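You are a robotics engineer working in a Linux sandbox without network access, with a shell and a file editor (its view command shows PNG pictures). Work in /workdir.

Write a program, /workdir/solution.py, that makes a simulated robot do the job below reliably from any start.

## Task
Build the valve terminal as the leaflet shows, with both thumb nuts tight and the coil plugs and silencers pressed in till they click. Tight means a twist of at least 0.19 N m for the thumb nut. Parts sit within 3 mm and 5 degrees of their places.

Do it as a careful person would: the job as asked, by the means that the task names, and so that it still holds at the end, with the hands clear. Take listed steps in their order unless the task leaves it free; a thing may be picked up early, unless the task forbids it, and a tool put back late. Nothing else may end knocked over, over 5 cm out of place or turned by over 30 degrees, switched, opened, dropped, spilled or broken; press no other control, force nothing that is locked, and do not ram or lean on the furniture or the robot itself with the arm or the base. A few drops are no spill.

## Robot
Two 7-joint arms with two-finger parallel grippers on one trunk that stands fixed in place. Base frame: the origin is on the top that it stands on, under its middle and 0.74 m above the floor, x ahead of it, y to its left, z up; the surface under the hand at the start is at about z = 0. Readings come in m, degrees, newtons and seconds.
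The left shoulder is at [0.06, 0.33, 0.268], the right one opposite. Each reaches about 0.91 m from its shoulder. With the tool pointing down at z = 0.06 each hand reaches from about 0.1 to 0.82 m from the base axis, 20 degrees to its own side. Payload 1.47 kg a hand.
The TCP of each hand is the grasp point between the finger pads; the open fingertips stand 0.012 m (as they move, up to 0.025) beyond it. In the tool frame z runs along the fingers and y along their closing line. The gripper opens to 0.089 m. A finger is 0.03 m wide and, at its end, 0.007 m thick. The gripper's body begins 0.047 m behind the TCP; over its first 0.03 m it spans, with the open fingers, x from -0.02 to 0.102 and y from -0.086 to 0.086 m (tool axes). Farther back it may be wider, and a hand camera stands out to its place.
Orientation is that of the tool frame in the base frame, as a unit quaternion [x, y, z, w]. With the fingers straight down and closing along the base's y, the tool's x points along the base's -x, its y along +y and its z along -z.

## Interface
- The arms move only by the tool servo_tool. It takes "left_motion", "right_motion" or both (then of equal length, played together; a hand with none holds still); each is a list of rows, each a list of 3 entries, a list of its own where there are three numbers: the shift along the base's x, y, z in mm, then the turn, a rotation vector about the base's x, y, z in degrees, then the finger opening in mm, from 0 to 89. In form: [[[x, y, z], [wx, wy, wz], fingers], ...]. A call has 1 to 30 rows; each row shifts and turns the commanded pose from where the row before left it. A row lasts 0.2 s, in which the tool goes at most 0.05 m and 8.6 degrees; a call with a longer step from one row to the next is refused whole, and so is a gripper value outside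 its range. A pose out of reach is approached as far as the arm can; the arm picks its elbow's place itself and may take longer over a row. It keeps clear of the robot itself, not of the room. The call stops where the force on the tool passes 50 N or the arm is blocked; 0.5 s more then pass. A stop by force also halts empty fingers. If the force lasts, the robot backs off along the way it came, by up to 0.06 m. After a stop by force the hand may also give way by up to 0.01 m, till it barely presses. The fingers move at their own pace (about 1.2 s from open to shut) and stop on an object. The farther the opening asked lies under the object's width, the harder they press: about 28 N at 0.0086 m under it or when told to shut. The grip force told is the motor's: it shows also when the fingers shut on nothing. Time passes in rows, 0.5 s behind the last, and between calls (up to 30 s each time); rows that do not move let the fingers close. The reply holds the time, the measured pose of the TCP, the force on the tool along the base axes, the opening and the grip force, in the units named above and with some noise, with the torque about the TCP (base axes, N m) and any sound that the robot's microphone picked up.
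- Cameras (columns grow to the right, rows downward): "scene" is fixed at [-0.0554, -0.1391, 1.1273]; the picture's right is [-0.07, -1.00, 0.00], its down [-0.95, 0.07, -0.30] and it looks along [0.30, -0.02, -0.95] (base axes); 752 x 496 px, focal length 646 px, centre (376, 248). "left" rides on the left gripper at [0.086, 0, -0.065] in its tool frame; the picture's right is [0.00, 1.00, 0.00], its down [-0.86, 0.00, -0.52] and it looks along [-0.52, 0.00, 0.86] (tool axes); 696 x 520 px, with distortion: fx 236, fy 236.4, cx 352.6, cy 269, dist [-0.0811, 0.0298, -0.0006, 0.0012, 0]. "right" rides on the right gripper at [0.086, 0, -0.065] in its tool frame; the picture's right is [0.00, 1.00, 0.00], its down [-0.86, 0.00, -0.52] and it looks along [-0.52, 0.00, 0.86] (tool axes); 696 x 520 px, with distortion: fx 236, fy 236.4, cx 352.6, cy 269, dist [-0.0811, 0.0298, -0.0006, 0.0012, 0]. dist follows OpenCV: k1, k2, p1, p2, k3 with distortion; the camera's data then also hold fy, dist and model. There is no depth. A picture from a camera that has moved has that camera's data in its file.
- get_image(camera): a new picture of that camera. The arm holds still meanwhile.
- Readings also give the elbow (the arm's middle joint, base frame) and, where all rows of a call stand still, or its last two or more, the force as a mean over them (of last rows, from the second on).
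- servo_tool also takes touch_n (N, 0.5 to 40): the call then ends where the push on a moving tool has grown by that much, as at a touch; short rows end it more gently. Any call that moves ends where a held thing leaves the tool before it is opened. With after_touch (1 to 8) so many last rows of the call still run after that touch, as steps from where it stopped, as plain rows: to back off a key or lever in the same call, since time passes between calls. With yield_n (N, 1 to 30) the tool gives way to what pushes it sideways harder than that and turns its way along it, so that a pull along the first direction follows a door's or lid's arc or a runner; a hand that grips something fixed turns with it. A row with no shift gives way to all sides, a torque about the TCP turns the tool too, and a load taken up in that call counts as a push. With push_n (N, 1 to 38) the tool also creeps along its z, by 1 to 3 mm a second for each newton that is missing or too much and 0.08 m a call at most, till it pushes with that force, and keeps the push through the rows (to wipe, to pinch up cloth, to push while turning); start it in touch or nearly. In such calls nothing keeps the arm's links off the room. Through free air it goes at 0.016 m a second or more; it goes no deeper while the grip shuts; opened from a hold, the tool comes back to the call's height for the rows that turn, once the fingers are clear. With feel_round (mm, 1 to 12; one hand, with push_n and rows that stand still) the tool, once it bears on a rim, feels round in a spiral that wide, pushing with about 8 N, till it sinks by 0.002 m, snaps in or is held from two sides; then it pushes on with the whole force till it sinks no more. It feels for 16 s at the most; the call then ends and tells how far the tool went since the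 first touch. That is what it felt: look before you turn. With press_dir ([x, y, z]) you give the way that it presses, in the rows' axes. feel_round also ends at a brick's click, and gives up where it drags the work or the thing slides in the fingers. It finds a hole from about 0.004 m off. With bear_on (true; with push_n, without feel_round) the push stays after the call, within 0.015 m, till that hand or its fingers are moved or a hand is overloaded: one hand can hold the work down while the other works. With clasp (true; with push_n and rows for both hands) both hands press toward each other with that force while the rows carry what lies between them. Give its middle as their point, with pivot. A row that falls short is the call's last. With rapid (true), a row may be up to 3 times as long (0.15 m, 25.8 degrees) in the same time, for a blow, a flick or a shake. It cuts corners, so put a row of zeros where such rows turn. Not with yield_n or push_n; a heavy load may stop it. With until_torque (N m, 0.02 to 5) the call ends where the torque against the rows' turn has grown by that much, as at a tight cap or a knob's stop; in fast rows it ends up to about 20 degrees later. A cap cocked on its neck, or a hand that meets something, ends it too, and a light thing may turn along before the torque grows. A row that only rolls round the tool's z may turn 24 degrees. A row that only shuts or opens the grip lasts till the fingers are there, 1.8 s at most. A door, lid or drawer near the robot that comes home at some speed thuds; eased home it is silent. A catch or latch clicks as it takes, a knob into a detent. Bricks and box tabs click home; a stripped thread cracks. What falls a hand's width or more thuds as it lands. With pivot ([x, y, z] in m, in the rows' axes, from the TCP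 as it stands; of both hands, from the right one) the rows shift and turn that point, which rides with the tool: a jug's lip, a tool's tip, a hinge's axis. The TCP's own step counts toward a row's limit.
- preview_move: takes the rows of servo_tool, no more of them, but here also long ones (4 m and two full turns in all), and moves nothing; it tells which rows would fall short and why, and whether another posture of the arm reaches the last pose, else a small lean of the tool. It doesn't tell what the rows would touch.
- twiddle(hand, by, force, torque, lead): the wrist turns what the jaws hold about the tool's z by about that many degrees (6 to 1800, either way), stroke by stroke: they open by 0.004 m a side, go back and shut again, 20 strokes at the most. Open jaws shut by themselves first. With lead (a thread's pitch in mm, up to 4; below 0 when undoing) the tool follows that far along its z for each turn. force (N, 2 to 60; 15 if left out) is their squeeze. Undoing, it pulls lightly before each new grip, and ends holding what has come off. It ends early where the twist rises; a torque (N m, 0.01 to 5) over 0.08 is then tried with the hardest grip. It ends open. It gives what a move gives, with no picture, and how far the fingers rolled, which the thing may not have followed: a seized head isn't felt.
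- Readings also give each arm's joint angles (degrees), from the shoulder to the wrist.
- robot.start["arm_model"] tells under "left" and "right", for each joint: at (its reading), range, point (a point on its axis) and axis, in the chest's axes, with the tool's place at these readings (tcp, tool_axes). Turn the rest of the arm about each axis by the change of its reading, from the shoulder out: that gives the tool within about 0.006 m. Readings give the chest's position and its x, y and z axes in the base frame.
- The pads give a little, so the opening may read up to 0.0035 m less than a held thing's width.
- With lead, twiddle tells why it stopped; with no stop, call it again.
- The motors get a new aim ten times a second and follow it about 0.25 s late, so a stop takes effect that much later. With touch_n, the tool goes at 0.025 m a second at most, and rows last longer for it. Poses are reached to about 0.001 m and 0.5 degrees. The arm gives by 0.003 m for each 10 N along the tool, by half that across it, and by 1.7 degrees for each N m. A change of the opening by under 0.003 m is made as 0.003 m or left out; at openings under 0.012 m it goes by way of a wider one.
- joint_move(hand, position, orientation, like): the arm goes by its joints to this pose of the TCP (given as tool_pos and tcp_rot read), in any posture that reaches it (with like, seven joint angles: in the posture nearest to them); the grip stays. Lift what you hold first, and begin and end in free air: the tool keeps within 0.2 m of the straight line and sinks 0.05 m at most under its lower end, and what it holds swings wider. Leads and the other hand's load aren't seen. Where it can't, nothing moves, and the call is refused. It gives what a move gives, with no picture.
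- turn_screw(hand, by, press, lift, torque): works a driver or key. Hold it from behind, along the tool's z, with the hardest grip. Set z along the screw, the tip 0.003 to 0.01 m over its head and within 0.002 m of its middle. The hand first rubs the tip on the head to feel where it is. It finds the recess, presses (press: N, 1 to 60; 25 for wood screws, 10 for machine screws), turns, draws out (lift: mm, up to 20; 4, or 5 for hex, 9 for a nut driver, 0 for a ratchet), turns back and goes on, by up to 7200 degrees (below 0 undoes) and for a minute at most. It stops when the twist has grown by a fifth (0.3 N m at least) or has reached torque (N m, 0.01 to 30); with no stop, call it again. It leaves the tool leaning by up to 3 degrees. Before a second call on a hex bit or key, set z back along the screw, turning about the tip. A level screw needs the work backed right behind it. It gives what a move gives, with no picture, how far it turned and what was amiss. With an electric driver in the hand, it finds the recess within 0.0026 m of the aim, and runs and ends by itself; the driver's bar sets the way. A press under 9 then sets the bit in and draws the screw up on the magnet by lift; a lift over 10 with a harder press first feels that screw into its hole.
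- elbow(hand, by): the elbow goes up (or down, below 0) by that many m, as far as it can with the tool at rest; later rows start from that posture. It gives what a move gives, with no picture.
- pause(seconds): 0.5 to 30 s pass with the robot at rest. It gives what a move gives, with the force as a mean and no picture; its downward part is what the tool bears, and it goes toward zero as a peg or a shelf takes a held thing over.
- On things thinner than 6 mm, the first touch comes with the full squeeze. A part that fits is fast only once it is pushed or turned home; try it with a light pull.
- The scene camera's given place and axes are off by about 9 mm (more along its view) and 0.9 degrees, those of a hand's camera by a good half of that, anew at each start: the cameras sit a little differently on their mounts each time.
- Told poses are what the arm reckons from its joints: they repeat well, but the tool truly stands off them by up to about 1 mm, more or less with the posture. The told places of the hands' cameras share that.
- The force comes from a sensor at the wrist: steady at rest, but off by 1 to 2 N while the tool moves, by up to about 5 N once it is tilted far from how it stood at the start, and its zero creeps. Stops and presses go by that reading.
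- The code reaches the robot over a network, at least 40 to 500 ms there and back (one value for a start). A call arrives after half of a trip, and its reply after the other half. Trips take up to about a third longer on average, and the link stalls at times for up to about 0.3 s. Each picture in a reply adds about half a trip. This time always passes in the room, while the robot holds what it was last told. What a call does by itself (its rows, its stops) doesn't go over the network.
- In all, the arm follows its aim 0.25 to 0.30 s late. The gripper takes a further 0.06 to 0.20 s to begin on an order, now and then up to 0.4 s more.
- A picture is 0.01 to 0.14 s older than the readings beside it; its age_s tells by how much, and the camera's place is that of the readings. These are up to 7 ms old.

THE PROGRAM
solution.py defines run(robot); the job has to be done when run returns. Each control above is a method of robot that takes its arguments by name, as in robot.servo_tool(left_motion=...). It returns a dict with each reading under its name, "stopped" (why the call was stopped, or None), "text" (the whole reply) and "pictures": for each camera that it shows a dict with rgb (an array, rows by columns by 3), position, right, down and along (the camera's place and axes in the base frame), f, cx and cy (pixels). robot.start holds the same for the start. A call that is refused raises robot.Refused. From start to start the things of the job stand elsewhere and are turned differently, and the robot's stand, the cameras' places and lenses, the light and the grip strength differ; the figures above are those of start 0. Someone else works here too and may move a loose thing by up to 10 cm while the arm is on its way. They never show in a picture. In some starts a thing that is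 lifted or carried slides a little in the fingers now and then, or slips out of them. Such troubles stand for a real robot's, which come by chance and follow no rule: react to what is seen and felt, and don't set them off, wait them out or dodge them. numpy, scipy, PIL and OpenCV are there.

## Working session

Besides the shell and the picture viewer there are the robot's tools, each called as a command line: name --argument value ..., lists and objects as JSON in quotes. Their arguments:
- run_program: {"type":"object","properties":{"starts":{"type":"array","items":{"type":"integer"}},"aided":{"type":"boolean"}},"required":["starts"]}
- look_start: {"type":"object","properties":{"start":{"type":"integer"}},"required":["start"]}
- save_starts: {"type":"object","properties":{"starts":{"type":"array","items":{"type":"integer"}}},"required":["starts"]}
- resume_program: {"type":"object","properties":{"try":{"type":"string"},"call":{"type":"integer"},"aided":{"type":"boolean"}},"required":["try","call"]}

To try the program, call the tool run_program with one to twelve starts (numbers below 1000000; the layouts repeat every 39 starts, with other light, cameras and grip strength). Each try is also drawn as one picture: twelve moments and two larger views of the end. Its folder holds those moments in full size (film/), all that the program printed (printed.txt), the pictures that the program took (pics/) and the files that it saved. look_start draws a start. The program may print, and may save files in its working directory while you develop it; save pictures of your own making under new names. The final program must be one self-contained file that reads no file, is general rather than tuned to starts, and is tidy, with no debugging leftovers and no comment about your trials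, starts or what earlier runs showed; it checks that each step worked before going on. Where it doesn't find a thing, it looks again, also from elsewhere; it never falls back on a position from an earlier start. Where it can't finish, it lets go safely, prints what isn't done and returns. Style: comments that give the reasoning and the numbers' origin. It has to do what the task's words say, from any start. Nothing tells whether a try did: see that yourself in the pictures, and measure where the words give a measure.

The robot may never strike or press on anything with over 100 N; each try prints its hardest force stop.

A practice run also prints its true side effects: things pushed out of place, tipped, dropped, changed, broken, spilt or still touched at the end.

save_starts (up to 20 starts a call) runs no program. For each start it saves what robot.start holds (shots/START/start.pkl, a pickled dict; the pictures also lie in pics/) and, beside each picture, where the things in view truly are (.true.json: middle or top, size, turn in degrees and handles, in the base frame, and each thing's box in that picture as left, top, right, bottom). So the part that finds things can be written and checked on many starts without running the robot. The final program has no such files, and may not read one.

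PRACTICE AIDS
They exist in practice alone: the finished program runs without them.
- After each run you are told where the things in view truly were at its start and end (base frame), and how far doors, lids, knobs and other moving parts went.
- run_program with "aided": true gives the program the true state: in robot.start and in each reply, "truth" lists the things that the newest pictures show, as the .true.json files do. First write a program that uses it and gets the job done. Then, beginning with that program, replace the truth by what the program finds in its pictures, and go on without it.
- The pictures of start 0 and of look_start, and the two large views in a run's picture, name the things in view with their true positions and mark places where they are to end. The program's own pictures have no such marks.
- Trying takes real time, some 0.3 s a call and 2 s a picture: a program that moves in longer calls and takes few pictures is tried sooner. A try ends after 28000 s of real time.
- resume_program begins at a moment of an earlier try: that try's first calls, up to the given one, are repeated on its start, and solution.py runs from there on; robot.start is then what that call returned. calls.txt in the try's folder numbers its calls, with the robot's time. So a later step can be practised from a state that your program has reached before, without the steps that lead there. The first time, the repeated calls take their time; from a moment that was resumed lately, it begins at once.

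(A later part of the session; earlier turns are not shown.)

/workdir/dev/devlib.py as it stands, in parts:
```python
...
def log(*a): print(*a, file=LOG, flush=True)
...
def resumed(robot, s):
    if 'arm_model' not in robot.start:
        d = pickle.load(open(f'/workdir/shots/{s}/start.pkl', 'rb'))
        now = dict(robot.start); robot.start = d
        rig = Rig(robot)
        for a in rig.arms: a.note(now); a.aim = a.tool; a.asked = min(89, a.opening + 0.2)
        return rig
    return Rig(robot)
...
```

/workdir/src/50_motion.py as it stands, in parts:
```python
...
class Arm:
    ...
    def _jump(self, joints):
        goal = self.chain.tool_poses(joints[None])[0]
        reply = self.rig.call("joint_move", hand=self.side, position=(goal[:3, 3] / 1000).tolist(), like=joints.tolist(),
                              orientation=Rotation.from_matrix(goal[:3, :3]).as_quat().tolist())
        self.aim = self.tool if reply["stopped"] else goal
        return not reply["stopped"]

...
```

```bash
cd /workdir; cat src/50_motion.py
```

```text
# ---------------------------------------------------------------- moving an arm

FLOOR = 70.0  # hands travel above the tallest loose part (59), since parts may have been moved unseen
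HOP = np.array([40, 30, 40, 35, 50, 45, 100])  # the longest joint move, joint by joint: a short one needs no detour
STRAIGHT_WRIST = 16.0  # bent less than this, a tool pose hardly tells one posture from another
MARGIN = 10.0  # kept from all that is known while travelling


class Space:
    """The room that one arm has while the other stands still."""

    def __init__(self, arm, other, others_joints, solids):
        self.chain = arm.chain
        body = [(np.eye(4), solid) for solid in TRUNK + other.chain.column + other.solids(others_joints)]
        column = [(np.eye(4), solid) for solid in arm.chain.column]
        self.room, self.column, self.body = Obstacles(solids + body), Obstacles(column), Obstacles(body + column)

    def for_hand(self, tools, spheres, floor=0.0):
        """The clearance of spheres that ride on the tool, for a stack of its poses."""
        placed = carry(tools, spheres)
        height = (placed[..., 2] - placed[..., 3]).min(-1) - floor
        return np.minimum(np.minimum(self.room.clearance(placed), self.column.clearance(placed)), height)

    def for_links(self, joints):
        """The clearance of the arm itself, also from its own hand, for a stack of postures."""
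        links, hand = self.chain.arm_spheres(joints), carry(self.chain.tool_poses(joints), HAND_HULL)
        own = length(links[:, :5, None, :3] - hand[:, None, :, :3]) - links[:, :5, None, 3] - hand[:, None, :, 3]
        return np.min([self.room.clearance(links), self.column.clearance(links[:, 5:]) + 35, own.min((1, 2)),
                       (links[..., 2] - links[..., 3]).min(-1) - FLOOR / 2], 0)

    def for_travel(self, joints, spheres):
        return np.minimum(self.for_hand(self.chain.tool_poses(joints), spheres, FLOOR - MARGIN), self.for_links(joints))

    def way_up(self, tool, hand, load):
        """The nearest pose in free air that a straight move from this one gets to: plumb if it can, else slanting."""
        slants = [Z + 0.8 * turn(angle * Z)[:3, 0] for angle in range(0, 360, 45)]
        for way in [Z] + sorted(slants, key=lambda slant: slant @ tool[:3, 2]):
            tools = np.array([shift(*(rise * way)) @ tool for rise in range(0, 130, 5)])
            both = np.vstack([hand, load])
            passable = np.minimum.accumulate(self.for_hand(tools, hand if way is Z else both)) > 0.4
            free = passable & (self.for_hand(tools, both, FLOOR - MARGIN) > MARGIN + 2)
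            if free.any():
                return tools[free.argmax()]
        return None

    def route(self, start, goal, spheres, barred):
        """Postures to pass by straight joint moves: the shortest way through a net whose edges are checked on demand."""
        ends = np.array([start, goal])
        lifted = [self.chain.solve(raised(self.chain.tool_poses(ends), height), ends, 12)[0] for height in (50, 110, 200)]
        upright = [[swing, shoulder, 0, elbow, 0, 180 - shoulder - elbow, roll] for swing in range(-150, 151, 25)
                   for shoulder, elbow in ((-35, 130), (-35, 105), (-15, 112), (-10, 85), (10, 95))
                   for roll in np.linspace(start[6], goal[6], 3)]
        vias = np.vstack(lifted + [upright, np.clip((start + goal) / 2 + SCATTER, self.chain.low + 8, self.chain.high - 8)])
        vias = vias[(self.chain.slack(vias) > 3) & (np.abs(vias[:, 5]) > STRAIGHT_WRIST)]
        nodes = np.vstack([ends, vias[self.for_travel(vias, spheres) > MARGIN]])
        # The big joints sweep the most room; each stop on the way costs as much as 25 degrees of them.
        cost = length((nodes[:, None] - nodes) * (1, 1, 0.8, 0.8, 0.5, 0.5, 0.25)) + 25
        margins = np.append(np.minimum(self.for_travel(ends, spheres) - 1.5, MARGIN), [MARGIN] * (len(nodes) - 2))
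        proven = set()
        for _ in range(400):
            before = dijkstra(cost, indices=1, return_predecessors=True)[1]
            if before[0] < 0:
                break
            path = [0]
            while path[-1] != 1:
                path.append(before[path[-1]])
            for a, b in zip(path, path[1:]):
                if (a, b) not in proven:
                    if tuple(nodes[b].round()) in barred or not self._passes(nodes[a], nodes[b], spheres, margins[[a, b]].min()):
                        cost[a, b] = cost[b, a] = np.inf
                        break
                    proven.add((a, b))
            else:
                return nodes[path[1:]]
        raise Setback("no free way for the arm")

    def _passes(self, start, goal, spheres, margin):
        joints = np.linspace(start, goal, int(np.abs(goal - start).max() / 2.5) + 3)
        tips = self.chain.tool_poses(joints)[:, :3, 3]
        # joint_move would take a way of its own if the tool strayed by 200 or sank by 50.
        if length(tips - np.linspace(tips[0], tips[-1], len(tips))).max() > 150 or tips[:, 2].min() < tips[[0, -1], 2].min() - 35:
            return False
        return all(self.for_travel(some, spheres).min() > margin for some in (joints[len(joints) // 8::5], joints))


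SCATTER = np.random.default_rng(0).normal(0, 35, (120, 7))  # detours round the middle of a joint move


class Arm:
    """One arm with its gripper and camera: what it last reported, and its plain moves."""

    def __init__(self, rig, side):
        self.rig, self.side, self.readings = rig, side, {}
        start = rig.robot.start
        self.chain = Chain(start["arm_model"][side], frame(*start["chest axes"], 1000 * np.array(start["chest position"])))
        self.note(start)
        self.camera = Camera(start["pictures"][side], self.tool)
        self.aim, self.asked = self.tool, WIDEST  # rows go on from what was commanded, not from what was reached
        self.load = np.zeros((0, 4))
        self.parking = np.array([-80.0, -15, 0, 120, 0, 75, 0])  # swung out to its own side

    def note(self, reply):
        """Takes in a reply's readings; a picture's reply has none."""
        self.readings.update(reply)
        joints, position, quaternion, self.force, self.torque, width = (
            np.array(self.readings[f"{self.side}_{name}"], float)
            for name in ("joint angles", "tool_pos", "tcp_rot", "ft_force", "wrist_torque", "grip_width"))
        self.joints, self.opening, self.tool = joints, 1000 * float(width), shift(*(1000 * position))
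        self.tool[:3, :3] = Rotation.from_quat(quaternion).as_matrix()

    def solids(self, joints):
        """Rods round the arm and its hand in a posture, with the 40 mm that the robot keeps between its arms."""
        hand = carry(self.chain.tool_poses(joints[None])[0], HAND_HULL)
        spheres = np.vstack([self.chain.arm_spheres(joints[None])[0], hand]) + (0, 0, 0, 40)
        x, y, z = self.chain.shoulder
        return [rod(x, y, 122, (z - 75, z + 75))] + [rod(x, y, r, (z - 0.8 * r, z + 0.8 * r)) for x, y, z, r in spheres]

    def view_of(self, reply):
        return View(self.camera, reply["pictures"][self.side], self.opening)

    def look(self):
        return self.view_of(self.rig.call("get_image", camera=self.side))

    def servo(self, goal=None, pace=25.0, rest=0, **options):
        """Moves the tool in a straight line by rows of pace mm, then rests for some rows; tells why it stopped early."""
        goal = self.aim if goal is None else goal
        step = difference(self.aim, goal)
        count = int(np.ceil(max(length(step[:3]) / pace, length(step[3:]) / 6, not rest)))
        rows = [[(step[:3] / count).tolist(), (step[3:] / count).tolist(), self.asked] for _ in range(count)]
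        rows += [[[0, 0, 0], [0, 0, 0], self.asked]] * rest
        for first in range(0, len(rows), 30):
            stopped = self.rig.call("servo_tool", **{self.side + "_motion": rows[first:first + 30]}, **options)["stopped"]
            if stopped:
                break
        miss = difference(self.tool, goal)
        fell_short = length(miss[:3]) > 12 or length(miss[3:]) > 4
        self.aim = self.tool if stopped or fell_short or "push_n" in options or "yield_n" in options else goal
        return stopped or ("out of reach" if fell_short and "push_n" not in options else None)

    def grip(self, opening):
        self.asked = float(np.clip(opening, 0, WIDEST))
        self.servo()

    def travel(self, joints, space):
        """Goes to a posture by joint moves; a move that the robot refuses is planned round."""
        spheres = np.vstack([hand_spheres(self.opening), self.load])
        barred = set()
        for _ in range(8):
            try:
                start = self.joints
                for via in space.route(start, joints, spheres, barred):
                    hops = np.linspace(start, via, int(np.ceil((np.abs(via - start) / HOP).max())) + 1)[1:-1]
                    for hop in [*hops[np.abs(hops[:, 5]) > STRAIGHT_WRIST], via]:
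                        if not self._jump(hop):
                            raise Setback("the arm was stopped on its way")
                    start = via
                return
            except self.rig.robot.Refused:
                barred.add(tuple(via.round()))
        raise Setback("the robot refuses the way")

    def _jump(self, joints):
        goal = self.chain.tool_poses(joints[None])[0]
        reply = self.rig.call("joint_move", hand=self.side, position=(goal[:3, 3] / 1000).tolist(), like=joints.tolist(),
                              orientation=Rotation.from_matrix(goal[:3, :3]).as_quat().tolist())
        self.aim = self.tool if reply["stopped"] else goal
        return not reply["stopped"]

    def reach(self, targets, space, slack=8.0):
        """The best posture for the first of some tool poses that leads on through the others, with its cost; or None."""
        joints = self.chain.postures(targets[0])
        first, cost = joints, np.zeros(len(joints))
        for target in targets:
            if len(joints):
                joints, arrived = self.chain.solve(target, joints, 8)
                room, spare = space.for_links(joints), self.chain.slack(joints)
                # The servo moves the elbow a little on its own, so postures with room to spare are better.
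                cramp = np.maximum(0, 30 - spare) + np.maximum(0, 35 - room) + np.maximum(0, 30 - np.abs(joints[:, 5]))
                cost = cost + cramp / len(targets)
                good = arrived & (spare > slack) & (room > MARGIN) & (np.abs(joints[:, 5]) > STRAIGHT_WRIST)
                first, joints, cost = first[good], joints[good], cost[good]
        if not len(joints):
            return None
        # The servo favours an upright elbow; a wrist bent backwards or rolled far takes a wide swing to get to.
        cost = cost + 0.25 * np.abs(self.chain.elbow_lean(first)) + 0.01 * length(first - self.joints)
        cost = cost + 15 * (first[:, 5] < 0) + 0.1 * np.maximum(0, np.abs(first[:, [2, 4]]) - 60).sum(1)
        return first[cost.argmin()], cost.min()


class Rig:
    """The robot with both arms."""

    def __init__(self, robot):
        self.robot = robot
        self.arms = [Arm(self, "left"), Arm(self, "right")]
        self.heard = ""

    def call(self, control, **arguments):
        reply = getattr(self.robot, control)(**arguments)
        for arm in self.arms:
            arm.note(reply)
        self.said = reply["text"]
        return reply

    def other(self, arm):
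        return self.arms[arm is self.arms[0]]
```

```bash
cd /workdir; cat src/55_grasps.py src/60_plans.py
```

```text
# ---------------------------------------------------------------- how the parts can be held and how they lie

Grasp = namedtuple("Grasp", "tool width cost")  # the tool's pose in the part's frame
TIP_GAP = 1.8  # left between a fingertip and what the part rests on


def pinch(tip, way, closing, width, costs=(0, 0)):
    """The two grasps whose fingertips point this way and end at tip: the camera may be on either side."""
    way = unit(np.asarray(way, float))
    return [Grasp(frame(np.cross(y, way), y, way, tip - way * tip_reach(width)), width, cost)
            for y, cost in zip((closing, -closing), costs)]


def slanted(corner, slant, width, cost):
    """A grasp for a part that lies on its -y side and is to stand up, the fingers slant degrees from upright at first.

    The fingertips' lowest corner then is at this (y, z) of the part. The camera has to be on the upper side.
    """
    sine, cosine = np.sin(np.radians(slant)), np.cos(np.radians(slant))
    tip = np.r_[0, corner] + FINGER_HALF * np.array([0, sine, -cosine])
    return [grasp for grasp in pinch(tip, (0, -cosine, -sine), X, width, (cost, cost)) if grasp.tool[1, 0] > 0]


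def all_round(solid, closing_axes):
    """Grasps of a solid from twelve sides; the slanting ones can turn it from one face on to the next."""
    grasps = []
    for k, angle in itertools.product(closing_axes, np.radians(np.arange(0, 360, 30))):
        i, j = np.eye(3)[[(k + 1) % 3, (k + 2) % 3]]
        way, across = np.cos(angle) * i + np.sin(angle) * j, np.cos(angle) * j - np.sin(angle) * i
        # The fingertips' corners stay short of the faces that they point at.
        deepest = np.minimum(solid.half - TIP_GAP - FINGER_HALF * np.abs(across), 8)
        tip = solid.centre + np.sign(way) * (np.abs(way) > 0.1) * deepest
        grasps += pinch(tip, way, np.eye(3)[k], 2 * solid.half[k], [10 + 8 * abs(np.sin(2 * angle)) + solid.half[k] / 4] * 2)
    return grasps


class Kind:
    """A sort of part: its shape, the turns that leave it alike, the ways it can lie, and its grasps."""

    def __init__(self, shape, turns, rests, fitting, turning):
        self.shape, self.name, self.fitting, self.grasps = shape, shape.name, fitting, fitting + turning
        self.twins = np.array([shift(*shape.middle) @ turn(vector) @ shift(*-shape.middle) for vector in turns])
        self.spheres = np.vstack([spheres_in(solid, 7) for solid in shape.solids if solid.half.min() > 1])
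        # Each rest has the part's middle over the origin; the first is how it is laid out.
        tipped = [turn(vector) @ shift(*-shape.middle) for vector in rests]
        self.rests = [raised(pose, -apply(pose, shape.edge_points)[:, 2].min()) for pose in tipped]

    def can_hold(self, grasp, rest):
        """Whether the hand keeps off the table with this grasp on a part that lies so."""
        placed = carry(rest @ self.twins @ grasp.tool, hand_spheres(grasp.width))
        return (placed[..., 2] - placed[..., 3]).min(-1).max() > 0.4

    def turns_needed(self):
        """For each rest, how often a part has to be put down on another side before it can be fitted."""
        holds = np.array([[self.can_hold(grasp, rest) for grasp in self.grasps] for rest in self.rests])
        needed = np.where(holds[:, :len(self.fitting)].any(1), 0, 9)
        for _ in self.rests:
            needed = np.minimum(needed, np.where(holds @ holds.T, needed + 1, 9).min(1))
        return needed


def valve_kind(shape):
    # Between fitted neighbours the gap is 14 wide: the fingers' thin ends go between the bodies, ahead of the coils.
    fitting = pinch((0, -11, 16), -Z, X, 22, (12, 0))
    return Kind(shape, [0 * Z], [0 * Z, 90 * Y, -90 * Y, -90 * X, 90 * X, 143 * X], fitting, all_round(shape.solids[0], (0, 1)))


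QUARTERS = [90 * k * Z for k in range(4)]
ROUND = [15 * k * Z for k in range(24)]
WHITE, BLUE = valve_kind(WHITE_VALVE), valve_kind(BLUE_VALVE)
BLANK = Kind(BLOCK, [0 * Z, 180 * Z], [0 * Z, 90 * Y], pinch((0, -11, 16), -Z, X, 22, (12, 0)), all_round(BLOCK.solids[0], (0, 1)))
# Behind the fitted bar only station 4 has no coil, so that is where a finger has room.
CLAMP = Kind(BAR, [0 * Z, 180 * Z], [0 * Z], pinch((STATIONS[3], 0, TIP_GAP), -Z, Y, 14, (6, 0)),
             [grasp for x in (-60, -20, 0, 20, 60) for grasp in pinch((x, 0, TIP_GAP), -Z, Y, 14, [10 + abs(x) / 4] * 2)])
THUMB = Kind(NUT, ROUND, [0 * Z, 90 * X], pinch((0, 0, 3), -Z, Y, 24.6)[:1], all_round(NUT.solids[0], (0,)))
COIL_PLUG = Kind(PLUG, QUARTERS, [90 * X, 0 * Z, 180 * X],
                 slanted((TIP_GAP - 9, 17), 55, 18, 0) + slanted((TIP_GAP - 9, 21), 45, 18, 3)
                 + pinch((0, 0, 6), -Z, X, 18)[:1], all_round(PLUG.solids[0], (0,)))
MUFFLER = Kind(SILENCER, ROUND, [93 * X, 180 * X],
               slanted((TIP_GAP - 7.7, 33), 55, 15, 0) + slanted((TIP_GAP - 7.7, 37), 45, 15, 3),
               all_round(SILENCER.solids[2], (0,)))
# ---------------------------------------------------------------- planning a part's way

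# How an arm gets at a part: the part's pose as the grasp takes it, the opening of the fingers,
# the tool's pose in free air from which it comes down, and the arm's posture up there.
Access = namedtuple("Access", "pose opening hover joints cost")
Move = namedtuple("Move", "arm grasp pick place fits")


class Thing:
    def __init__(self, kind, pose):
        self.kind, self.pose, self.fitted = kind, pose, False
        self.barred = []  # arms and tool poses that turned out not to work

    @property
    def middle(self):
        return apply(self.pose, self.kind.shape.middle)


class Bench:
    """What is known to stand on the table, and the ways to move a part among it."""

    def __init__(self, rig):
        self.rig, self.things = rig, []
        self.manifold = None
        self.fixtures = []  # posed solids besides the manifold: leaflet, wall, holder

    def solids(self, without=None):
        shapes = [(thing.pose, thing.kind.shape) for thing in self.things if thing is not without]
        shapes += [(self.manifold, MANIFOLD)] if self.manifold is not None else []
        return self.fixtures + [(pose, solid) for pose, shape in shapes for solid in shape.solids]

    def space(self, arm, without=None, parked=False):
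        other = self.rig.other(arm)
        return Space(arm, other, other.parking if parked else other.joints, self.solids(without))

    @staticmethod
    def access(arm, space, thing, grasp, pose, gaps, tries=3):
        """The cheapest way for an arm to get a grasp on to a part in this pose; or None.

        The gaps are what the fingers may stand open on each side of the part, the wider ones preferred.
        """
        poses = pose @ thing.kind.twins
        tools, options = poses @ grasp.tool, []
        usable = space.for_hand(tools, hand_spheres(grasp.width)) > 0.4
        for side, tool in thing.barred:
            usable &= (side != arm.side) | (length(difference(np.broadcast_to(tool, tools.shape), tools)) > 20)
        rows = np.flatnonzero(usable)
        for gap in gaps:
            if len(rows):
                spheres = hand_spheres(grasp.width + 2 * gap)
                way = np.array([raised(tools[rows], height) for height in (0, 6, 14, LIFT)])
                room = space.for_hand(way, spheres, -np.inf).min(0)
                cost = 2 * (gaps[0] - gap) + 2 * np.maximum(0, 7 - room)
                cost += np.maximum(0, 22 - space.body.clearance(carry(way, spheres)).min(0))
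                options += [(c, row, grasp.width + 2 * gap) for c, row, r in zip(cost, rows, room) if r > 0.4]
                rows = rows[room < 4]
        # Worth trying first are the poses that lean the hand towards its shoulder and keep its roll joint free.
        outward = unit((tools[:, :3, 3] - arm.chain.shoulder) * (1, 1, 0))
        awkward = -10 * (outward * tools[:, :3, 2]).sum(1) + 20 * np.maximum(0, -(outward * tools[:, :3, 0]).sum(1) - 0.75)
        load, best = carry(inverse(grasp.tool), thing.kind.spheres), None
        for cost, row, opening in sorted(options, key=lambda option: option[0] + awkward[option[1]])[:tries]:
            above = raised(tools[row], LIFT)
            hover = space.way_up(above, hand_spheres(opening), load)
            found = hover is not None and arm.reach([hover, above, tools[row]], space)
            if found and (best is None or cost + found[1] < best.cost):
                best = Access(poses[row], opening, hover, found[0], cost + found[1])
        return best

    def plan(self, thing, goal, staging=True):
        """The next move for a part: straight to its goal if one grasp does that, else to a place from where one does."""
        kind = thing.kind
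        spaces = {arm: self.space(arm, thing, parked=True) for arm in self.rig.arms}

        @functools.cache
        def fitting(arm, index):
            return self.access(arm, spaces[arm], thing, kind.fitting[index], goal, RELEASE_GAPS)

        def direct(pose):
            moves = []
            for arm, (index, grasp) in itertools.product(spaces, enumerate(kind.fitting)):
                pick = self.access(arm, spaces[arm], thing, grasp, pose, PICK_GAPS)
                if pick and fitting(arm, index):
                    moves.append(Move(arm, grasp, pick, fitting(arm, index), True))
            return min(moves, key=move_cost, default=None)

        best = direct(thing.pose)
        if not staging or (best and move_cost(best) < AWKWARD):
            return best
        picks = [(arm, grasp, self.access(arm, spaces[arm], thing, grasp, thing.pose, PICK_GAPS, tries=2))
                 for arm in spaces for grasp in kind.grasps]
        picks = sorted((pick for pick in picks if pick[2]), key=lambda pick: pick[1].cost + pick[2].cost)
        options = [(kind.turns_needed[r], order, rest) for order, (_, grasp, _) in enumerate(picks)
                   for r, rest in enumerate(kind.rests) if kind.can_hold(grasp, rest)]
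        spots, fallback = self.free_spots(thing), None
        for turns, order, rest in sorted(options, key=lambda option: option[:2])[:6]:
            arm, grasp, pick = picks[order]
            for spot, yaw in itertools.product(spots, (0, 180, 45, 225, 90, 270, 135, 315)):
                pose = shift(*spot) @ turn((heading(self.manifold) + yaw) * Z) @ rest
                place = self.access(arm, spaces[arm], thing, grasp, pose, PICK_GAPS, tries=2)
                if place and place.cost < AWKWARD / 2:
                    move, onward = Move(arm, grasp, pick, place, False), turns or direct(pose)
                    if turns or (onward and move_cost(onward) < AWKWARD):
                        return best if best and move_cost(best) < move_cost(move) + AWKWARD / 2 else move
                    fallback = fallback or (onward and move)
        return best or fallback

    def free_spots(self, thing, count=5):
        """Open places on the table to put a part down, at an easy reach and not far from where it is."""
        grid = apply(self.manifold, np.array(list(itertools.product(range(-440, 441, 20), range(-260, 121, 20), [0]))))
        radius = length(thing.kind.shape.bounds.half[:2])
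        body = [(np.eye(4), solid) for arm in self.rig.arms for solid in TRUNK + arm.chain.column]
        probes = np.column_stack([grid + 10 * Z, np.full(len(grid), radius)])[:, None]
        room = Obstacles(self.solids(thing) + body).clearance(probes, 90)
        reaches = np.array([length((grid - arm.chain.shoulder)[:, :2]) for arm in self.rig.arms])
        cost = 0.1 * length(grid - thing.middle) - room + 0.4 * np.maximum(0, np.abs(reaches - 480) - 110).sum(0)
        cost[(room < 15) | (length(grid - thing.middle) < 30)] = np.inf
        spots = []
        while len(spots) < count and np.isfinite(cost.min()):
            spots.append(grid[cost.argmin()])
            cost[length(grid - spots[-1]) < 90] = np.inf
        return spots


def move_cost(move):
    return move.grasp.cost + move.pick.cost + move.place.cost + 0.02 * length(move.pick.joints - move.place.joints)


AWKWARD = 56.0  # a move that costs more is cramped enough to prefer putting the part down on the way
LIFT = 25.0  # the last stretch down to a part, and the first one up, is always plumb
PICK_GAPS, RELEASE_GAPS = (10, 6, 3.5), (3, 2)
```

```bash
cd /workdir; cat dev/devlib.py dev/mech1.py dev/core.py dev/show.py build.py lg.sh
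```

```text
import pickle, os, time
np.set_printoptions(suppress=True, precision=2, linewidth=200)
LOG = open('log.txt', 'w')
def log(*a): print(*a, file=LOG, flush=True)
SKIP = ('left_', 'right_', 'chest', 't:', 'left joints', 'right joints')
_call = Rig.call
def _logged(self, control, **a):
    try: r = _call(self, control, **a)
    except self.robot.Refused as e:
        log('   REFUSED', control, e, np.round(a.get('like', 0))); raise
    self.n = getattr(self, 'n', 0) + 1; self.last = r
    ex = [l for l in r['text'].split('\n') if l and not l.startswith(SKIP)]
    keys = {k: v for k, v in r.items() if not k.startswith(SKIP) and k not in ('text', 'pictures', 'truth', 't', 'stopped')}
    side = a.get('hand') or a.get('camera') or ('left' if 'left_motion' in a else 'right')
    arm = self.arms[side == 'right']
    opts = {k: v for k, v in a.items() if not k.endswith('_motion') and k not in ('position', 'orientation', 'like', 'hand', 'camera')}
    extra = ''
    if control == 'joint_move': extra = 'dq %.1f' % np.abs(arm.joints - a['like']).max()
    if control == 'get_image':
        ex = []
        if self.n < 7: log(list(r))
    log('  #%d %.0fs %s %s' % (self.n, self.arms[0].readings['t'], control[:5], side[0]), opts or '', arm.tool[:3, 3].round(1), 'F', arm.force, 'T', arm.torque, 'w %.1f' % arm.opening, 'q', arm.joints.round().astype(int), r.get('stopped') or '', ex or '', keys or '', extra)
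    return r
Rig.call = _logged
def pic(rig, side, name):
    r = rig.call('get_image', camera=side)
    pickle.dump(dict(P=r['pictures'][side], truth=r.get('truth'), state={k: v for k, v in rig.arms[0].readings.items() if k not in ('pictures', 'truth', 'text', 'arm_model')}), open(name + '.pkl', 'wb'))
    return r
def resumed(robot, s):
    if 'arm_model' not in robot.start:
        d = pickle.load(open(f'/workdir/shots/{s}/start.pkl', 'rb'))
        now = dict(robot.start); robot.start = d
        rig = Rig(robot)
        for a in rig.arms: a.note(now); a.aim = a.tool; a.asked = min(89, a.opening + 0.2)
        return rig
    return Rig(robot)
def grasp_pose(tip, way, closing, width):
    way = unit(np.array(way, float)); y = np.array(closing, float)
    return frame(np.cross(y, way), y, way, np.array(tip, float) - way * tip_reach(width))
def lying(c, yaw, mid):
    return shift(*c) @ turn([0, 0, yaw]) @ turn([0, 90, 0]) @ shift(z=-mid)
def truth_things(truth, whites):
    out = []; fixtures = []
    for t in truth:
        c = 1000 * np.array(t['centre']); n = t['name']; yaw = t['yaw']
        if n == 'solenoid valve':
            k = WHITE if any(length(c[:2] - w) < 15 for w in whites) else BLUE
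        else: k = {'blanking block': BLANK, 'clamp bar': CLAMP, 'thumb nut': THUMB, 'coil plug': COIL_PLUG, 'silencer': MUFFLER}.get(n)
        if k is None:
            P = shift(c[0], c[1], 0) @ turn(yaw * Z)
            if n == 'leaflet': fixtures += [(P @ turn(a * Z) @ shift(0, -97, 0) @ turn(-20 * X), box((-210, 210), (0, 60), (0, 282))) for a in (0, 180)]
            if n == 'silencer holder': fixtures += [(P, HOLDER.solids[0])]
            continue
        out.append(Thing(k, shift(c[0], c[1], 0) @ turn((yaw + (90 if k in (COIL_PLUG, MUFFLER) else 0)) * Z) @ k.rests[0]))
    return out, fixtures
def places(M):
    P = [(k, shift(STATIONS[s], 0, DECK)) for k, s in ((WHITE, 0), (BLUE, 1), (WHITE, 2), (BLUE, 4), (BLANK, 3))]
    P += [(CLAMP, shift(0, STUDS[0][1], DECK + 30))] + [(THUMB, shift(x, y, DECK + 40)) for x, y in STUDS]
    P += [(COIL_PLUG, shift(STATIONS[s], COIL_Y, DECK + COIL_TOP + 0.5)) for s in (0, 1, 2, 4)] + [(MUFFLER, shift(x, y, PORT_TOP - 12)) for x, y in PORTS]
    return [(k, M @ p) for k, p in P]
M = shift(300, 70, 0) @ turn([0, 0, -90])
def park(b, arm):
    if np.abs(arm.joints - arm.parking).max() > 12: arm.travel(arm.parking, b.space(arm))
def pickup(b, t, m, name):
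    rig = b.rig; a = m.arm
    park(b, rig.other(a)); a.grip(m.pick.opening); a.travel(m.pick.joints, b.space(a)); r = pic(rig, a.side, name + '_hover')
    now = [u for u in truth_things(r['truth'], [])[0] if u.kind.name[-5:] == t.kind.name[-5:]]
    d = min(length(u.middle - t.middle) for u in now) if now else None
    log('hover miss', d)
    T = m.pick.pose @ m.grasp.tool
    a.servo(raised(T, LIFT)); a.servo(T, pace=5, touch_n=8, rest=1); pic(rig, a.side, name + '_low'); a.grip(0); pic(rig, a.side, name + '_shut')
    a.servo(raised(T, LIFT), pace=15); a.servo(m.pick.hover, pace=15); a.servo(rest=2); pic(rig, a.side, name + '_held')
    a.load = carry(inverse(m.grasp.tool), t.kind.spheres)
    return a.opening > m.grasp.width - 4
def release(b, t, m, name):
    a = m.arm; a.grip(m.place.opening); a.load = np.zeros((0, 4)); a.servo(raised(a.aim, LIFT)); a.servo(raised(m.place.hover, 5)); r = pic(b.rig, a.side, name + '_after')
    t.pose = m.place.pose
    log('TRUTH', [(u['name'], u['centre'], u['yaw'], u['tilt'], u['foot_top_z']) for u in r['truth'] if length(1000 * np.array(u['centre']) - t.middle) < 20])
def run(robot):
    rig = Rig(robot); b = Bench(rig); b.manifold = M
    b.things, b.fixtures = truth_things(robot.start['truth'], [(395, 200), (256, 416)])
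    for n, (k, g) in enumerate(places(M)[:5]):
        t = [t for t in b.things if t.kind is k and not t.fitted][0]
        for i in range(3):
            m = b.plan(t, g); a = m.arm; name = f'p{n}_{i}'; log('PART', k.name, a.side, m.fits)
            if not pickup(b, t, m, name):
                log('LOST'); b.things.remove(t); a.load = np.zeros((0, 4)); break
            T = m.place.pose @ m.grasp.tool
            a.travel(m.place.joints, b.space(a, t)); pic(rig, a.side, name + '_over')
            a.servo(raised(T, 12), rest=1); pic(rig, a.side, name + '_near')
            offs = [(0, 0), (1.5, 0), (-1.5, 0), (0, 1.5), (0, -1.5), (3, 0), (-3, 0), (0, 3), (0, -3)] if n in () and m.fits else []
            for dx, dy in offs:
                T2 = shift(dx, dy, 0) @ T
                a.servo(raised(T2, 12), rest=1); a.servo(raised(T2, -4), pace=2, touch_n=6); a.servo(rest=2)
                log('OFF', dx, dy, 'left', (a.tool - T)[:3, 3], a.force, a.torque)
                pic(rig, a.side, f'{name}_{dx}_{dy}'); a.servo(raised(T2, 12))
            a.servo(raised(T, 12), rest=1); a.servo(raised(T, -4), pace=2, touch_n=6); a.servo(rest=2)
            log('OFF final', (a.tool - T)[:3, 3], a.force)
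            if a.tool[2, 3] - T[2, 3] > 1.5:
                a.servo(rest=3, push_n=10, feel_round=4); log('felt', (a.tool - T)[:3, 3])
            pic(rig, a.side, name + '_seated'); release(b, t, m, name)
            if m.fits: t.fitted = True; break
import sys,glob,pickle,json,time,os
sys.path.insert(0,'/workdir/dev'); sys.path.insert(0,'/workdir')
for _f in sorted(glob.glob('/workdir/src/*.py')): exec(compile(open(_f).read(),_f,'exec'))
from mont import mont
np.set_printoptions(suppress=True,precision=2,linewidth=200)
def load(f): return pickle.load(open(f,'rb'))
def tool_of(st,h):
    T=shift(*(1000*np.array(st[h+'_tool_pos']))); T[:3,:3]=Rotation.from_quat(st[h+'_tcp_rot']).as_matrix(); return T
def start_view(s,h):
    d=load(f'/workdir/shots/{s}/start.pkl'); T=tool_of(d,h); c=Camera(d['pictures'][h],T)
    return View(c,d['pictures'][h],1000*d[h+'_grip_width'])
def file_view(f,cam,h):
    d=load(f); return View(cam,d['P'],1000*d['state'][h+'_grip_width'])
NOTHING=Obstacles([])
def overlay(view,items,scale=1,around=None,size=None,cover=NOTHING,gamma=0.8):
    im=(255*(np.clip(view.rgb[:,:,::-1],0,255)/255)**gamma).astype(np.uint8); o=np.zeros(2)
    if around is not None:
        c=view.pixels(np.array([around]))[0]; o=np.round(c-np.array(size)/2)
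        im=cv2.warpAffine(im,np.array([[1,0,-o[0]],[0,1,-o[1]]],float),tuple(size))
    im=cv2.resize(im,None,fx=scale,fy=scale,interpolation=cv2.INTER_CUBIC)
    for shape,pose in items:
        p=apply(pose,shape.outline(apply(inverse(pose),view.eye))[0])
        if len(p)==0: continue
        p=p[~cover.hide(view.eye,p-2*unit(p-view.eye),0.6)]
        if len(p)==0: continue
        for u in (view.pixels(p)-o+0.5)*scale-0.5:
            if np.abs(u).max()<1e4: cv2.circle(im,tuple(np.round(u).astype(int)),0 if scale<2 else 1,(0,255,0),-1)
    return cv2.rotate(im,cv2.ROTATE_180)
def label(im,t): cv2.putText(im,t,(4,14),0,0.45,(0,255,255),1); return im
def truth_pose(t):
    n=t['name']; c=1000*np.array(t['centre'])
    return c,t['yaw'],t['tilt']
import sys; sys.path.insert(0,'dev'); sys.path.insert(0,'.')
from und import *; from mont import mont
# show.py out cols scale crop(l,t,r,b or -) files...
out,cols,sc,crop=sys.argv[1],int(sys.argv[2]),float(sys.argv[3]),sys.argv[4]
ims=[]
for f in sys.argv[5:]:
    im=bgr(load(f)['P']) if f.endswith('pkl') else cv2.imread(f)
    if crop!='-':
        l,t,r,b=map(int,crop.split(',')); im=im[t:b,l:r]
    im=cv2.resize(im,None,fx=sc,fy=sc,interpolation=cv2.INTER_CUBIC if sc>1 else cv2.INTER_AREA)
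    if im.shape[1]!=752*sc and 'scene' not in f and 'film' not in f and not f.startswith('v/'): im=cv2.rotate(im,cv2.ROTATE_180)
    cv2.putText(im,f.split('/')[-1][:-4],(5,18),0,0.6,(0,255,255),1)
    ims.append(im)
cv2.imwrite('v/'+out+'.png',mont(ims,cols))
import sys,glob
parts=[open(f).read().rstrip('\n') for f in sorted(glob.glob('/workdir/src/*.py'))]+[open(f).read().rstrip('\n') for f in sys.argv[1:]]
open('/workdir/solution.py','w').write('\n\n\n'.join(parts)+'\n')
#!/bin/bash
f=$(ls -d runs/$1_*)/log.txt
grep -vE "^  #" $f | cut -c1-${2:-200}; grep -E "left the|reach|sound|passed its|blocked" $f | cut -c1-300; grep -o "dq.*" $f | sort -k2 -n | tail -2
```

View /workdir/start0/pics/000_scene.png

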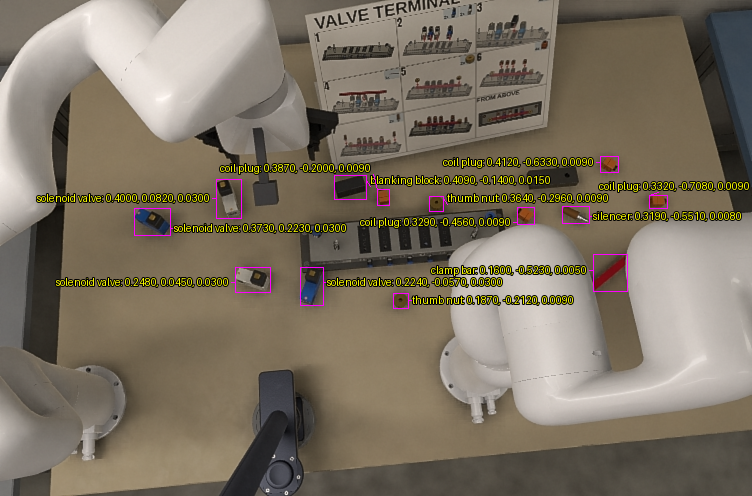

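```bash
cd /workdir; ls v | head -80; ls runs/013_start1 | head -50; cat runs/013_start1/log.txt | cut -c1-220 | tail -30; cat runs/013_start1/calls.txt | tail -5 | cut -c1-200
```

```text
a.png
b.png
c.png
leaf0.png
leaf1.png
leaf2.png
m0.png
m1.png
m2.png
m3.png
m4.png
calls.txt
film
film.png
log.txt
p0_0_held.pkl
p0_0_hover.pkl
p0_0_low.pkl
p0_0_shut.pkl
p1_0_held.pkl
p1_0_hover.pkl
p1_0_low.pkl
p1_0_shut.pkl
pics
printed.txt
solution.py
  #16 21s servo r  [384.2 203.  116.9] F [-0.3 -0.2  0.3] T [ 0.02 -0.05  0.  ] w 0.0 q [  55   36    4   85   -3   59 -107] stopped in row 4 (right hand): the held thing left the tool; the commanded pose is now the meas
  #17 22s servo r  [384.2 202.9 116.4] F [-0.1 -0.3  0.1] T [ 0.03 -0.02  0.  ] w 0.0 q [  55   36    4   85   -3   59 -107]    
  #18 22s get_i r  [384.2 202.9 116.4] F [-0.1 -0.3  0.1] T [ 0.03 -0.02  0.  ] w 0.0 q [  55   36    4   85   -3   59 -107]   {'taken': ''} 
LOST
PART blue valve left True
  #19 26s joint r  [481.2   8.9 288. ] F [-0.1  0.2  0. ] T [-0.03 -0.01  0.  ] w 0.0 q [ 37  12   3  92  -2  76 -89]    dq 0.3
  #20 27s joint r  [ 444.9 -194.6  414. ] F [ 0.  -0.1  0.5] T [0.02 0.01 0.01] w 0.0 q [ 18 -11   2  98  -1  93 -71]    dq 0.7
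  #21 29s joint r  [ 306.2 -330.3  482.2] F [-0.4  0.   0.2] T [-0.02 -0.04  0.01] w 0.0 q [  0 -35   0 105   0 110 -53]    dq 0.2
  #22 30s joint r  [ 319.1 -547.8  400.7] F [-0.2 -0.1  0. ] T [ 0.   -0.03  0.  ] w 0.0 q [-41 -25   0 112   0  93 -27]    dq 0.6
  #23 32s joint r  [ 129.2 -725.3  303.6] F [0.  0.1 0.1] T [-0.02  0.01  0.  ] w 0.0 q [-77 -15  -3 120  -1  75   1]    dq 3.0
  #24 33s servo l  [130.2 725.6 304.3] F [-0.3 -0.1  0.1] T [ 0.02 -0.05  0.  ] w 42.0 q [-77 -15  -2 120  -1  75   1]    
  #25 36s joint l  [145.  807.3 433.2] F [-0.1 -0.4  0.2] T [ 0.05 -0.03 -0.07] w 42.0 q [-77 -20   8 117 -32  58  39]    dq 1.7
  #26 38s joint l  [261.7 804.9 593.1] F [ 0.1 -0.1  0.1] T [ 0.    0.   -0.01] w 42.0 q [-80 -24  20 114 -63  40  77]    dq 1.2
  #27 40s joint l  [354.4 727.1 349.5] F [-0.1  0.4 -0.4] T [ 0.   -0.04 -0.03] w 42.0 q [-103  -27   33  136 -103  -17   83]    dq 2.8
  #28 42s joint l  [412.5 424.3 194.2] F [-0.2  0.6 -1. ] T [-0.06 -0.11 -0.02] w 42.0 q [ -71  -27   38  146 -130  -32  113]    dq 0.7
  #29 44s joint l  [228.2 276.  116.6] F [-0.1  0.1  0.2] T [-0.01 -0.03 -0.01] w 42.0 q [ -43  -29   45  157 -153  -48  140]    dq 2.2
  #30 44s get_i l  [228.2 276.  116.6] F [-0.1  0.1  0.2] T [-0.01 -0.03 -0.01] w 42.0 q [ -43  -29   45  157 -153  -48  140]   {'taken': ''} 
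hover miss 0.0
  #31 46s servo l  [188.1 275.6  66.3] F [-0.1  0.2 -0.1] T [-0.02 -0.01  0.  ] w 42.0 q [ -29  -23   38  166 -155  -35  147]    
  #32 47s servo l {'touch_n': 8} [189.1 275.2  41.5] F [0. 0. 0.] T [ 0.   -0.01  0.01] w 42.0 q [ -28  -15   41  166 -159  -27  152]    
  #33 47s get_i l  [189.1 275.2  41.5] F [0. 0. 0.] T [ 0.   -0.01  0.01] w 42.0 q [ -28  -15   41  166 -159  -27  152]   {'taken': ''} 
  #34 49s servo l  [189.  275.3  41.4] F [-0.2  0.   0.1] T [ 0.   -0.04  0.01] w 21.9 q [ -28  -15   41  166 -159  -27  152]    
  #35 49s get_i l  [189.  275.3  41.4] F [-0.2  0.   0.1] T [ 0.   -0.04  0.01] w 21.9 q [ -28  -15   41  166 -159  -27  152]   {'taken': ''} 
  #36 51s servo l  [188.5 275.6  66.1] F [-0.1 -0.1 -1. ] T [ 0.02 -0.03  0.  ] w 21.9 q [ -29  -23   38  166 -155  -35  147]    
  #37 52s servo l  [228.7 275.2 116.1] F [-0.4 -0.2 -1.2] T [ 0.03 -0.08  0.  ] w 21.9 q [ -39  -26   43  156 -155  -47  143]    
  #38 54s servo l  [228.7 275.3 115.9] F [-0.3 -0.1 -1.1] T [ 0.02 -0.06  0.  ] w 21.9 q [ -39  -26   43  156 -155  -46  143]    
  #39 54s get_i l  [228.7 275.3 115.9] F [-0.3 -0.1 -1.1] T [ 0.02 -0.06  0.  ] w 21.9 q [ -39  -26   43  156 -155  -46  143]   {'taken': ''} 
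  #40 56s joint l  [258.3  78.3 156.3] F [-0.2  0.  -1.5] T [-0.05 -0.03  0.04] w 21.9 q [ -17  -26   39  155 -117  -41   74]    dq 1.1
  #41 58s joint l  [240.  -71.9 252.2] F [-0.3  0.6 -1.8] T [-0.17 -0.04  0.07] w 21.9 q [  5 -25  36 154 -79 -35   5]    dq 2.3
   REFUSED joint_move it found no way there; nothing moved [  44.  -19.   -0.  156.   -0.   43. -136.]
37 52.4 s servo_tool
38 53.5 s servo_tool
39 53.5 s get_image
40 56.0 s joint_move
41 58.2 s joint_move
```

```bash
cd /workdir; cat > dev/x1.py <<'EOF'
def run(robot):
    rig = resumed(robot, 1); a = rig.arms[0]; a.asked = 0
    home = a.joints.copy()
    goals = [[44,-19,0,156,0,43,-136], [44,-19,0,156,0,43,5], [5,-25,0,140,0,65,5], [5,-25,36,154,-79,35,5], [5,-25,36,130,-79,35,5], [20,-20,0,140,0,60,-60],[5,-25,36,154,-40,-35,5],[5,-25,36,154,0,35,5]]
    for g in goals:
        try:
            a._jump(np.array(g, float)); log('OK', g)
            a._jump(home); log('back OK')
        except robot.Refused as e:
            log('refused', g)
            if np.abs(a.joints - home).max() > 10: break
EOF
python build.py dev/devlib.py dev/x1.py
```

```text
(no output)
```

resume_program --try "013_start1" --call 41

```text
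start 1: the program crashed; ended at 58 s after 0 calls; force stops 0; side effects: vt valve is still touched; picture: runs/014_start1/film.png
truly, at the start (base frame, m): solenoid valve middle [0.395, 0.2, 0.03], turned -103.0 degrees; solenoid valve middle [0.178, 0.279, 0.03], turned 70.0 degrees; solenoid valve middle [0.256, 0.416, 0.03], turned 37.0 degrees; solenoid valve middle [0.273, 0.329, 0.03], turned -62.0 degrees; blanking block middle [0.308, 0.513, 0.015], turned 49.0 degrees; clamp bar middle [0.207, -0.031, 0.005], turned 81.0 degrees; thumb nut middle [0.238, -0.292, 0.009], turned 82.0 degrees; thumb nut middle [0.111, 0.13, 0.009], turned 84.0 degrees; silencer middle [0.377, 0.078, 0.008], turned 55.0 degrees; silencer middle [0.374, -0.308, 0.008], turned -142.0 degrees; coil plug middle [0.444, -0.185, 0.009], turned -97.0 degrees; coil plug middle [0.497, -0.207, 0.009], turned 65.0 degrees; coil plug middle [0.289, -0.236, 0.009], turned 48.0 degrees; coil plug middle [0.131, -0.168, 0.009], turned -73.0 degrees; leaflet middle [0.561, 0.102, 0.133], turned -84.0 degrees; silencer holder middle [0.395, -0.22, 0.009], turned -90.0 degrees
truly, at the end (base frame, m): solenoid valve middle [0.392, 0.203, 0.03], turned -100.0 degrees; solenoid valve middle [0.25, -0.075, 0.241], turned -32.0 degrees; solenoid valve middle [0.256, 0.416, 0.03], turned 37.0 degrees; solenoid valve middle [0.273, 0.329, 0.03], turned -62.0 degrees; blanking block middle [0.308, 0.513, 0.015], turned 49.0 degrees; clamp bar middle [0.207, -0.031, 0.005], turned 81.0 degrees; thumb nut middle [0.238, -0.292, 0.009], turned 82.0 degrees; thumb nut middle [0.111, 0.13, 0.009], turned 84.0 degrees; silencer middle [0.377, 0.078, 0.008], turned 55.0 degrees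; silencer middle [0.374, -0.308, 0.008], turned -142.0 degrees; coil plug middle [0.444, -0.185, 0.009], turned -97.0 degrees; coil plug middle [0.497, -0.207, 0.009], turned 65.0 degrees; coil plug middle [0.289, -0.236, 0.009], turned 48.0 degrees; coil plug middle [0.131, -0.168, 0.009], turned -73.0 degrees; silencer holder middle [0.395, -0.22, 0.009], turned -90.0 degrees; sensor carton middle [0.245, -0.9, 0.009], turned -6.0 degrees
Traceback (most recent call last):
  File "solution.py", line 1054, in run
    rig = resumed(robot, 1); a = rig.arms[0]; a.asked = 0
  File "solution.py", line 1026, in resumed
    return Rig(robot)
  File "solution.py", line 761, in __init__
    self.arms = [Arm(self, "left"), Arm(self, "right")]
                 ~~~^^^^^^^^^^^^^^
  File "solution.py", line 663, in __init__
    self.camera = Camera(start["pictures"][side], self.tool)
                         ~~~~~~~~~~~~~~~~~^^^^^^
KeyError: 'left'
```

```bash
cd /workdir; sed -i "s/if 'arm_model' not in robot.start:/if robot.start['t'] > 0:/" dev/devlib.py; python build.py dev/devlib.py dev/x1.py
```

```text
(no output)
```

resume_program --try "013_start1" --call 41

```text
start 1: the program ran to its end; ended at 62 s after 9 calls; force stops 0; side effects: vt valve is still touched; picture: runs/015_start1/film.png
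truly, at the start (base frame, m): solenoid valve middle [0.395, 0.2, 0.03], turned -103.0 degrees; solenoid valve middle [0.178, 0.279, 0.03], turned 70.0 degrees; solenoid valve middle [0.256, 0.416, 0.03], turned 37.0 degrees; solenoid valve middle [0.273, 0.329, 0.03], turned -62.0 degrees; blanking block middle [0.308, 0.513, 0.015], turned 49.0 degrees; clamp bar middle [0.207, -0.031, 0.005], turned 81.0 degrees; thumb nut middle [0.238, -0.292, 0.009], turned 82.0 degrees; thumb nut middle [0.111, 0.13, 0.009], turned 84.0 degrees; silencer middle [0.377, 0.078, 0.008], turned 55.0 degrees; silencer middle [0.374, -0.308, 0.008], turned -142.0 degrees; coil plug middle [0.444, -0.185, 0.009], turned -97.0 degrees; coil plug middle [0.497, -0.207, 0.009], turned 65.0 degrees; coil plug middle [0.289, -0.236, 0.009], turned 48.0 degrees; coil plug middle [0.131, -0.168, 0.009], turned -73.0 degrees; leaflet middle [0.561, 0.102, 0.133], turned -84.0 degrees; silencer holder middle [0.395, -0.22, 0.009], turned -90.0 degrees
truly, at the end (base frame, m): solenoid valve middle [0.392, 0.203, 0.03], turned -100.0 degrees; solenoid valve middle [0.25, -0.075, 0.24], turned -32.0 degrees; solenoid valve middle [0.273, 0.329, 0.03], turned -62.0 degrees; blanking block middle [0.308, 0.513, 0.015], turned 49.0 degrees; clamp bar middle [0.207, -0.031, 0.005], turned 81.0 degrees; thumb nut middle [0.238, -0.292, 0.009], turned 82.0 degrees; thumb nut middle [0.111, 0.13, 0.009], turned 84.0 degrees; silencer middle [0.377, 0.078, 0.008], turned 55.0 degrees; silencer middle [0.374, -0.308, 0.008], turned -142.0 degrees; coil plug middle [0.444, -0.185, 0.009], turned -97.0 degrees; coil plug middle [0.497, -0.207, 0.009], turned 65.0 degrees; coil plug middle [0.289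, -0.236, 0.009], turned 48.0 degrees; coil plug middle [0.131, -0.168, 0.009], turned -73.0 degrees; silencer holder middle [0.395, -0.22, 0.009], turned -90.0 degrees; sensor carton middle [0.245, -0.9, 0.009], turned -6.0 degrees; leaflet middle [0.561, 0.102, 0.133], turned -84.0 degrees
```

```bash
cd /workdir; cut -c1-200 runs/015_start1/log.txt
```

```text
   REFUSED joint_move it found no way there; nothing moved [  44.  -19.    0.  156.    0.   43. -136.]
refused [44, -19, 0, 156, 0, 43, -136]
   REFUSED joint_move it found no way there; nothing moved [ 44. -19.   0. 156.   0.  43.   5.]
refused [44, -19, 0, 156, 0, 43, 5]
   REFUSED joint_move it found no way there; nothing moved [  5. -25.   0. 140.   0.  65.   5.]
refused [5, -25, 0, 140, 0, 65, 5]
   REFUSED joint_move it found no way there; nothing moved [  5. -25.  36. 154. -79.  35.   5.]
refused [5, -25, 36, 154, -79, 35, 5]
   REFUSED joint_move it found no way there; nothing moved [  5. -25.  36. 130. -79.  35.   5.]
refused [5, -25, 36, 130, -79, 35, 5]
   REFUSED joint_move it found no way there; nothing moved [ 20. -20.   0. 140.   0.  60. -60.]
refused [20, -20, 0, 140, 0, 60, -60]
  #1 60s joint l  [331.7 -84.1 350.9] F [-0.2  1.  -2.7] T [-0.29 -0.12  0.02] w 21.9 q [  4 -25  36 154 -42 -35   6]    dq 1.5
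OK [5, -25, 36, 154, -40, -35, 5]
  #2 62s joint l  [239.8 -71.9 251.8] F [ 0.   0.5 -1.9] T [-0.17 -0.01  0.03] w 21.9 q [  7 -24  34 154 -79 -34   5]    dq 1.9
back OK
   REFUSED joint_move it found no way there; nothing moved [  5. -25.  36. 154.   0.  35.   5.]
refused [5, -25, 36, 154, 0, 35, 5]
```

```bash
cd /workdir; cat > dev/x1.py <<'EOF'
def run(robot):
    rig = resumed(robot, 1); a = rig.arms[0]
    a._jump(np.array([-17,-26,39,155,-117,-41,74.])); a._jump(np.array([5,-25,36,154,-79,-35,5.]))
    home = a.joints.copy()
    goals = [[44,-19,0,156,0,43,-136], [5,-25,0,140,0,65,5], [5,-25,36,154,-79,35,5], [20,-20,0,140,0,60,-60],[5,-25,36,154,0,35,5]]
    for g in goals:
        try:
            a._jump(np.array(g, float)); log('OK', g)
            a._jump(home); log('back OK')
        except robot.Refused as e:
            log('refused', g)
            if np.abs(a.joints - home).max() > 10: break
EOF
python build.py dev/devlib.py dev/x1.py
```

```text
(no output)
```

resume_program --try "013_start1" --call 29

```text
start 1: the program ran to its end; ended at 76 s after 12 calls; force stops 0; side effects: none; picture: runs/016_start1/film.png
truly, at the start (base frame, m): solenoid valve middle [0.395, 0.2, 0.03], turned -103.0 degrees; solenoid valve middle [0.178, 0.279, 0.03], turned 70.0 degrees; solenoid valve middle [0.256, 0.416, 0.03], turned 37.0 degrees; solenoid valve middle [0.273, 0.329, 0.03], turned -62.0 degrees; blanking block middle [0.308, 0.513, 0.015], turned 49.0 degrees; clamp bar middle [0.207, -0.031, 0.005], turned 81.0 degrees; thumb nut middle [0.238, -0.292, 0.009], turned 82.0 degrees; thumb nut middle [0.111, 0.13, 0.009], turned 84.0 degrees; silencer middle [0.377, 0.078, 0.008], turned 55.0 degrees; silencer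 middle [0.374, -0.308, 0.008], turned -142.0 degrees; coil plug middle [0.444, -0.185, 0.009], turned -97.0 degrees; coil plug middle [0.497, -0.207, 0.009], turned 65.0 degrees; coil plug middle [0.289, -0.236, 0.009], turned 48.0 degrees; coil plug middle [0.131, -0.168, 0.009], turned -73.0 degrees; leaflet middle [0.561, 0.102, 0.133], turned -84.0 degrees; silencer holder middle [0.395, -0.22, 0.009], turned -90.0 degrees
truly, at the end (base frame, m): solenoid valve middle [0.392, 0.203, 0.03], turned -100.0 degrees; solenoid valve middle [0.178, 0.279, 0.03], turned 70.0 degrees; solenoid valve middle [0.256, 0.416, 0.03], turned 37.0 degrees; solenoid valve middle [0.273, 0.329, 0.03], turned -62.0 degrees; blanking block middle [0.308, 0.513, 0.015], turned 49.0 degrees; clamp bar middle [0.207, -0.031, 0.005], turned 81.0 degrees; thumb nut middle [0.238, -0.292, 0.009], turned 82.0 degrees; thumb nut middle [0.111, 0.13, 0.009], turned 84.0 degrees; silencer middle [0.377, 0.078, 0.008], turned 55.0 degrees; silencer middle [0.374, -0.308, 0.008], turned -142.0 degrees; coil plug middle [0.444, -0.185, 0.009], turned -97.0 degrees; coil plug middle [0.497, -0.207, 0.009], turned 65.0 degrees; coil plug middle [0.289, -0.236, 0.009], turned 48.0 degrees; coil plug middle [0.131, -0.168, 0.009], turned -73.0 degrees; silencer holder middle [0.395, -0.22, 0.009], turned -90.0 degrees; sensor carton middle [0.245, -0.9, 0.009], turned -6.0 degrees
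```

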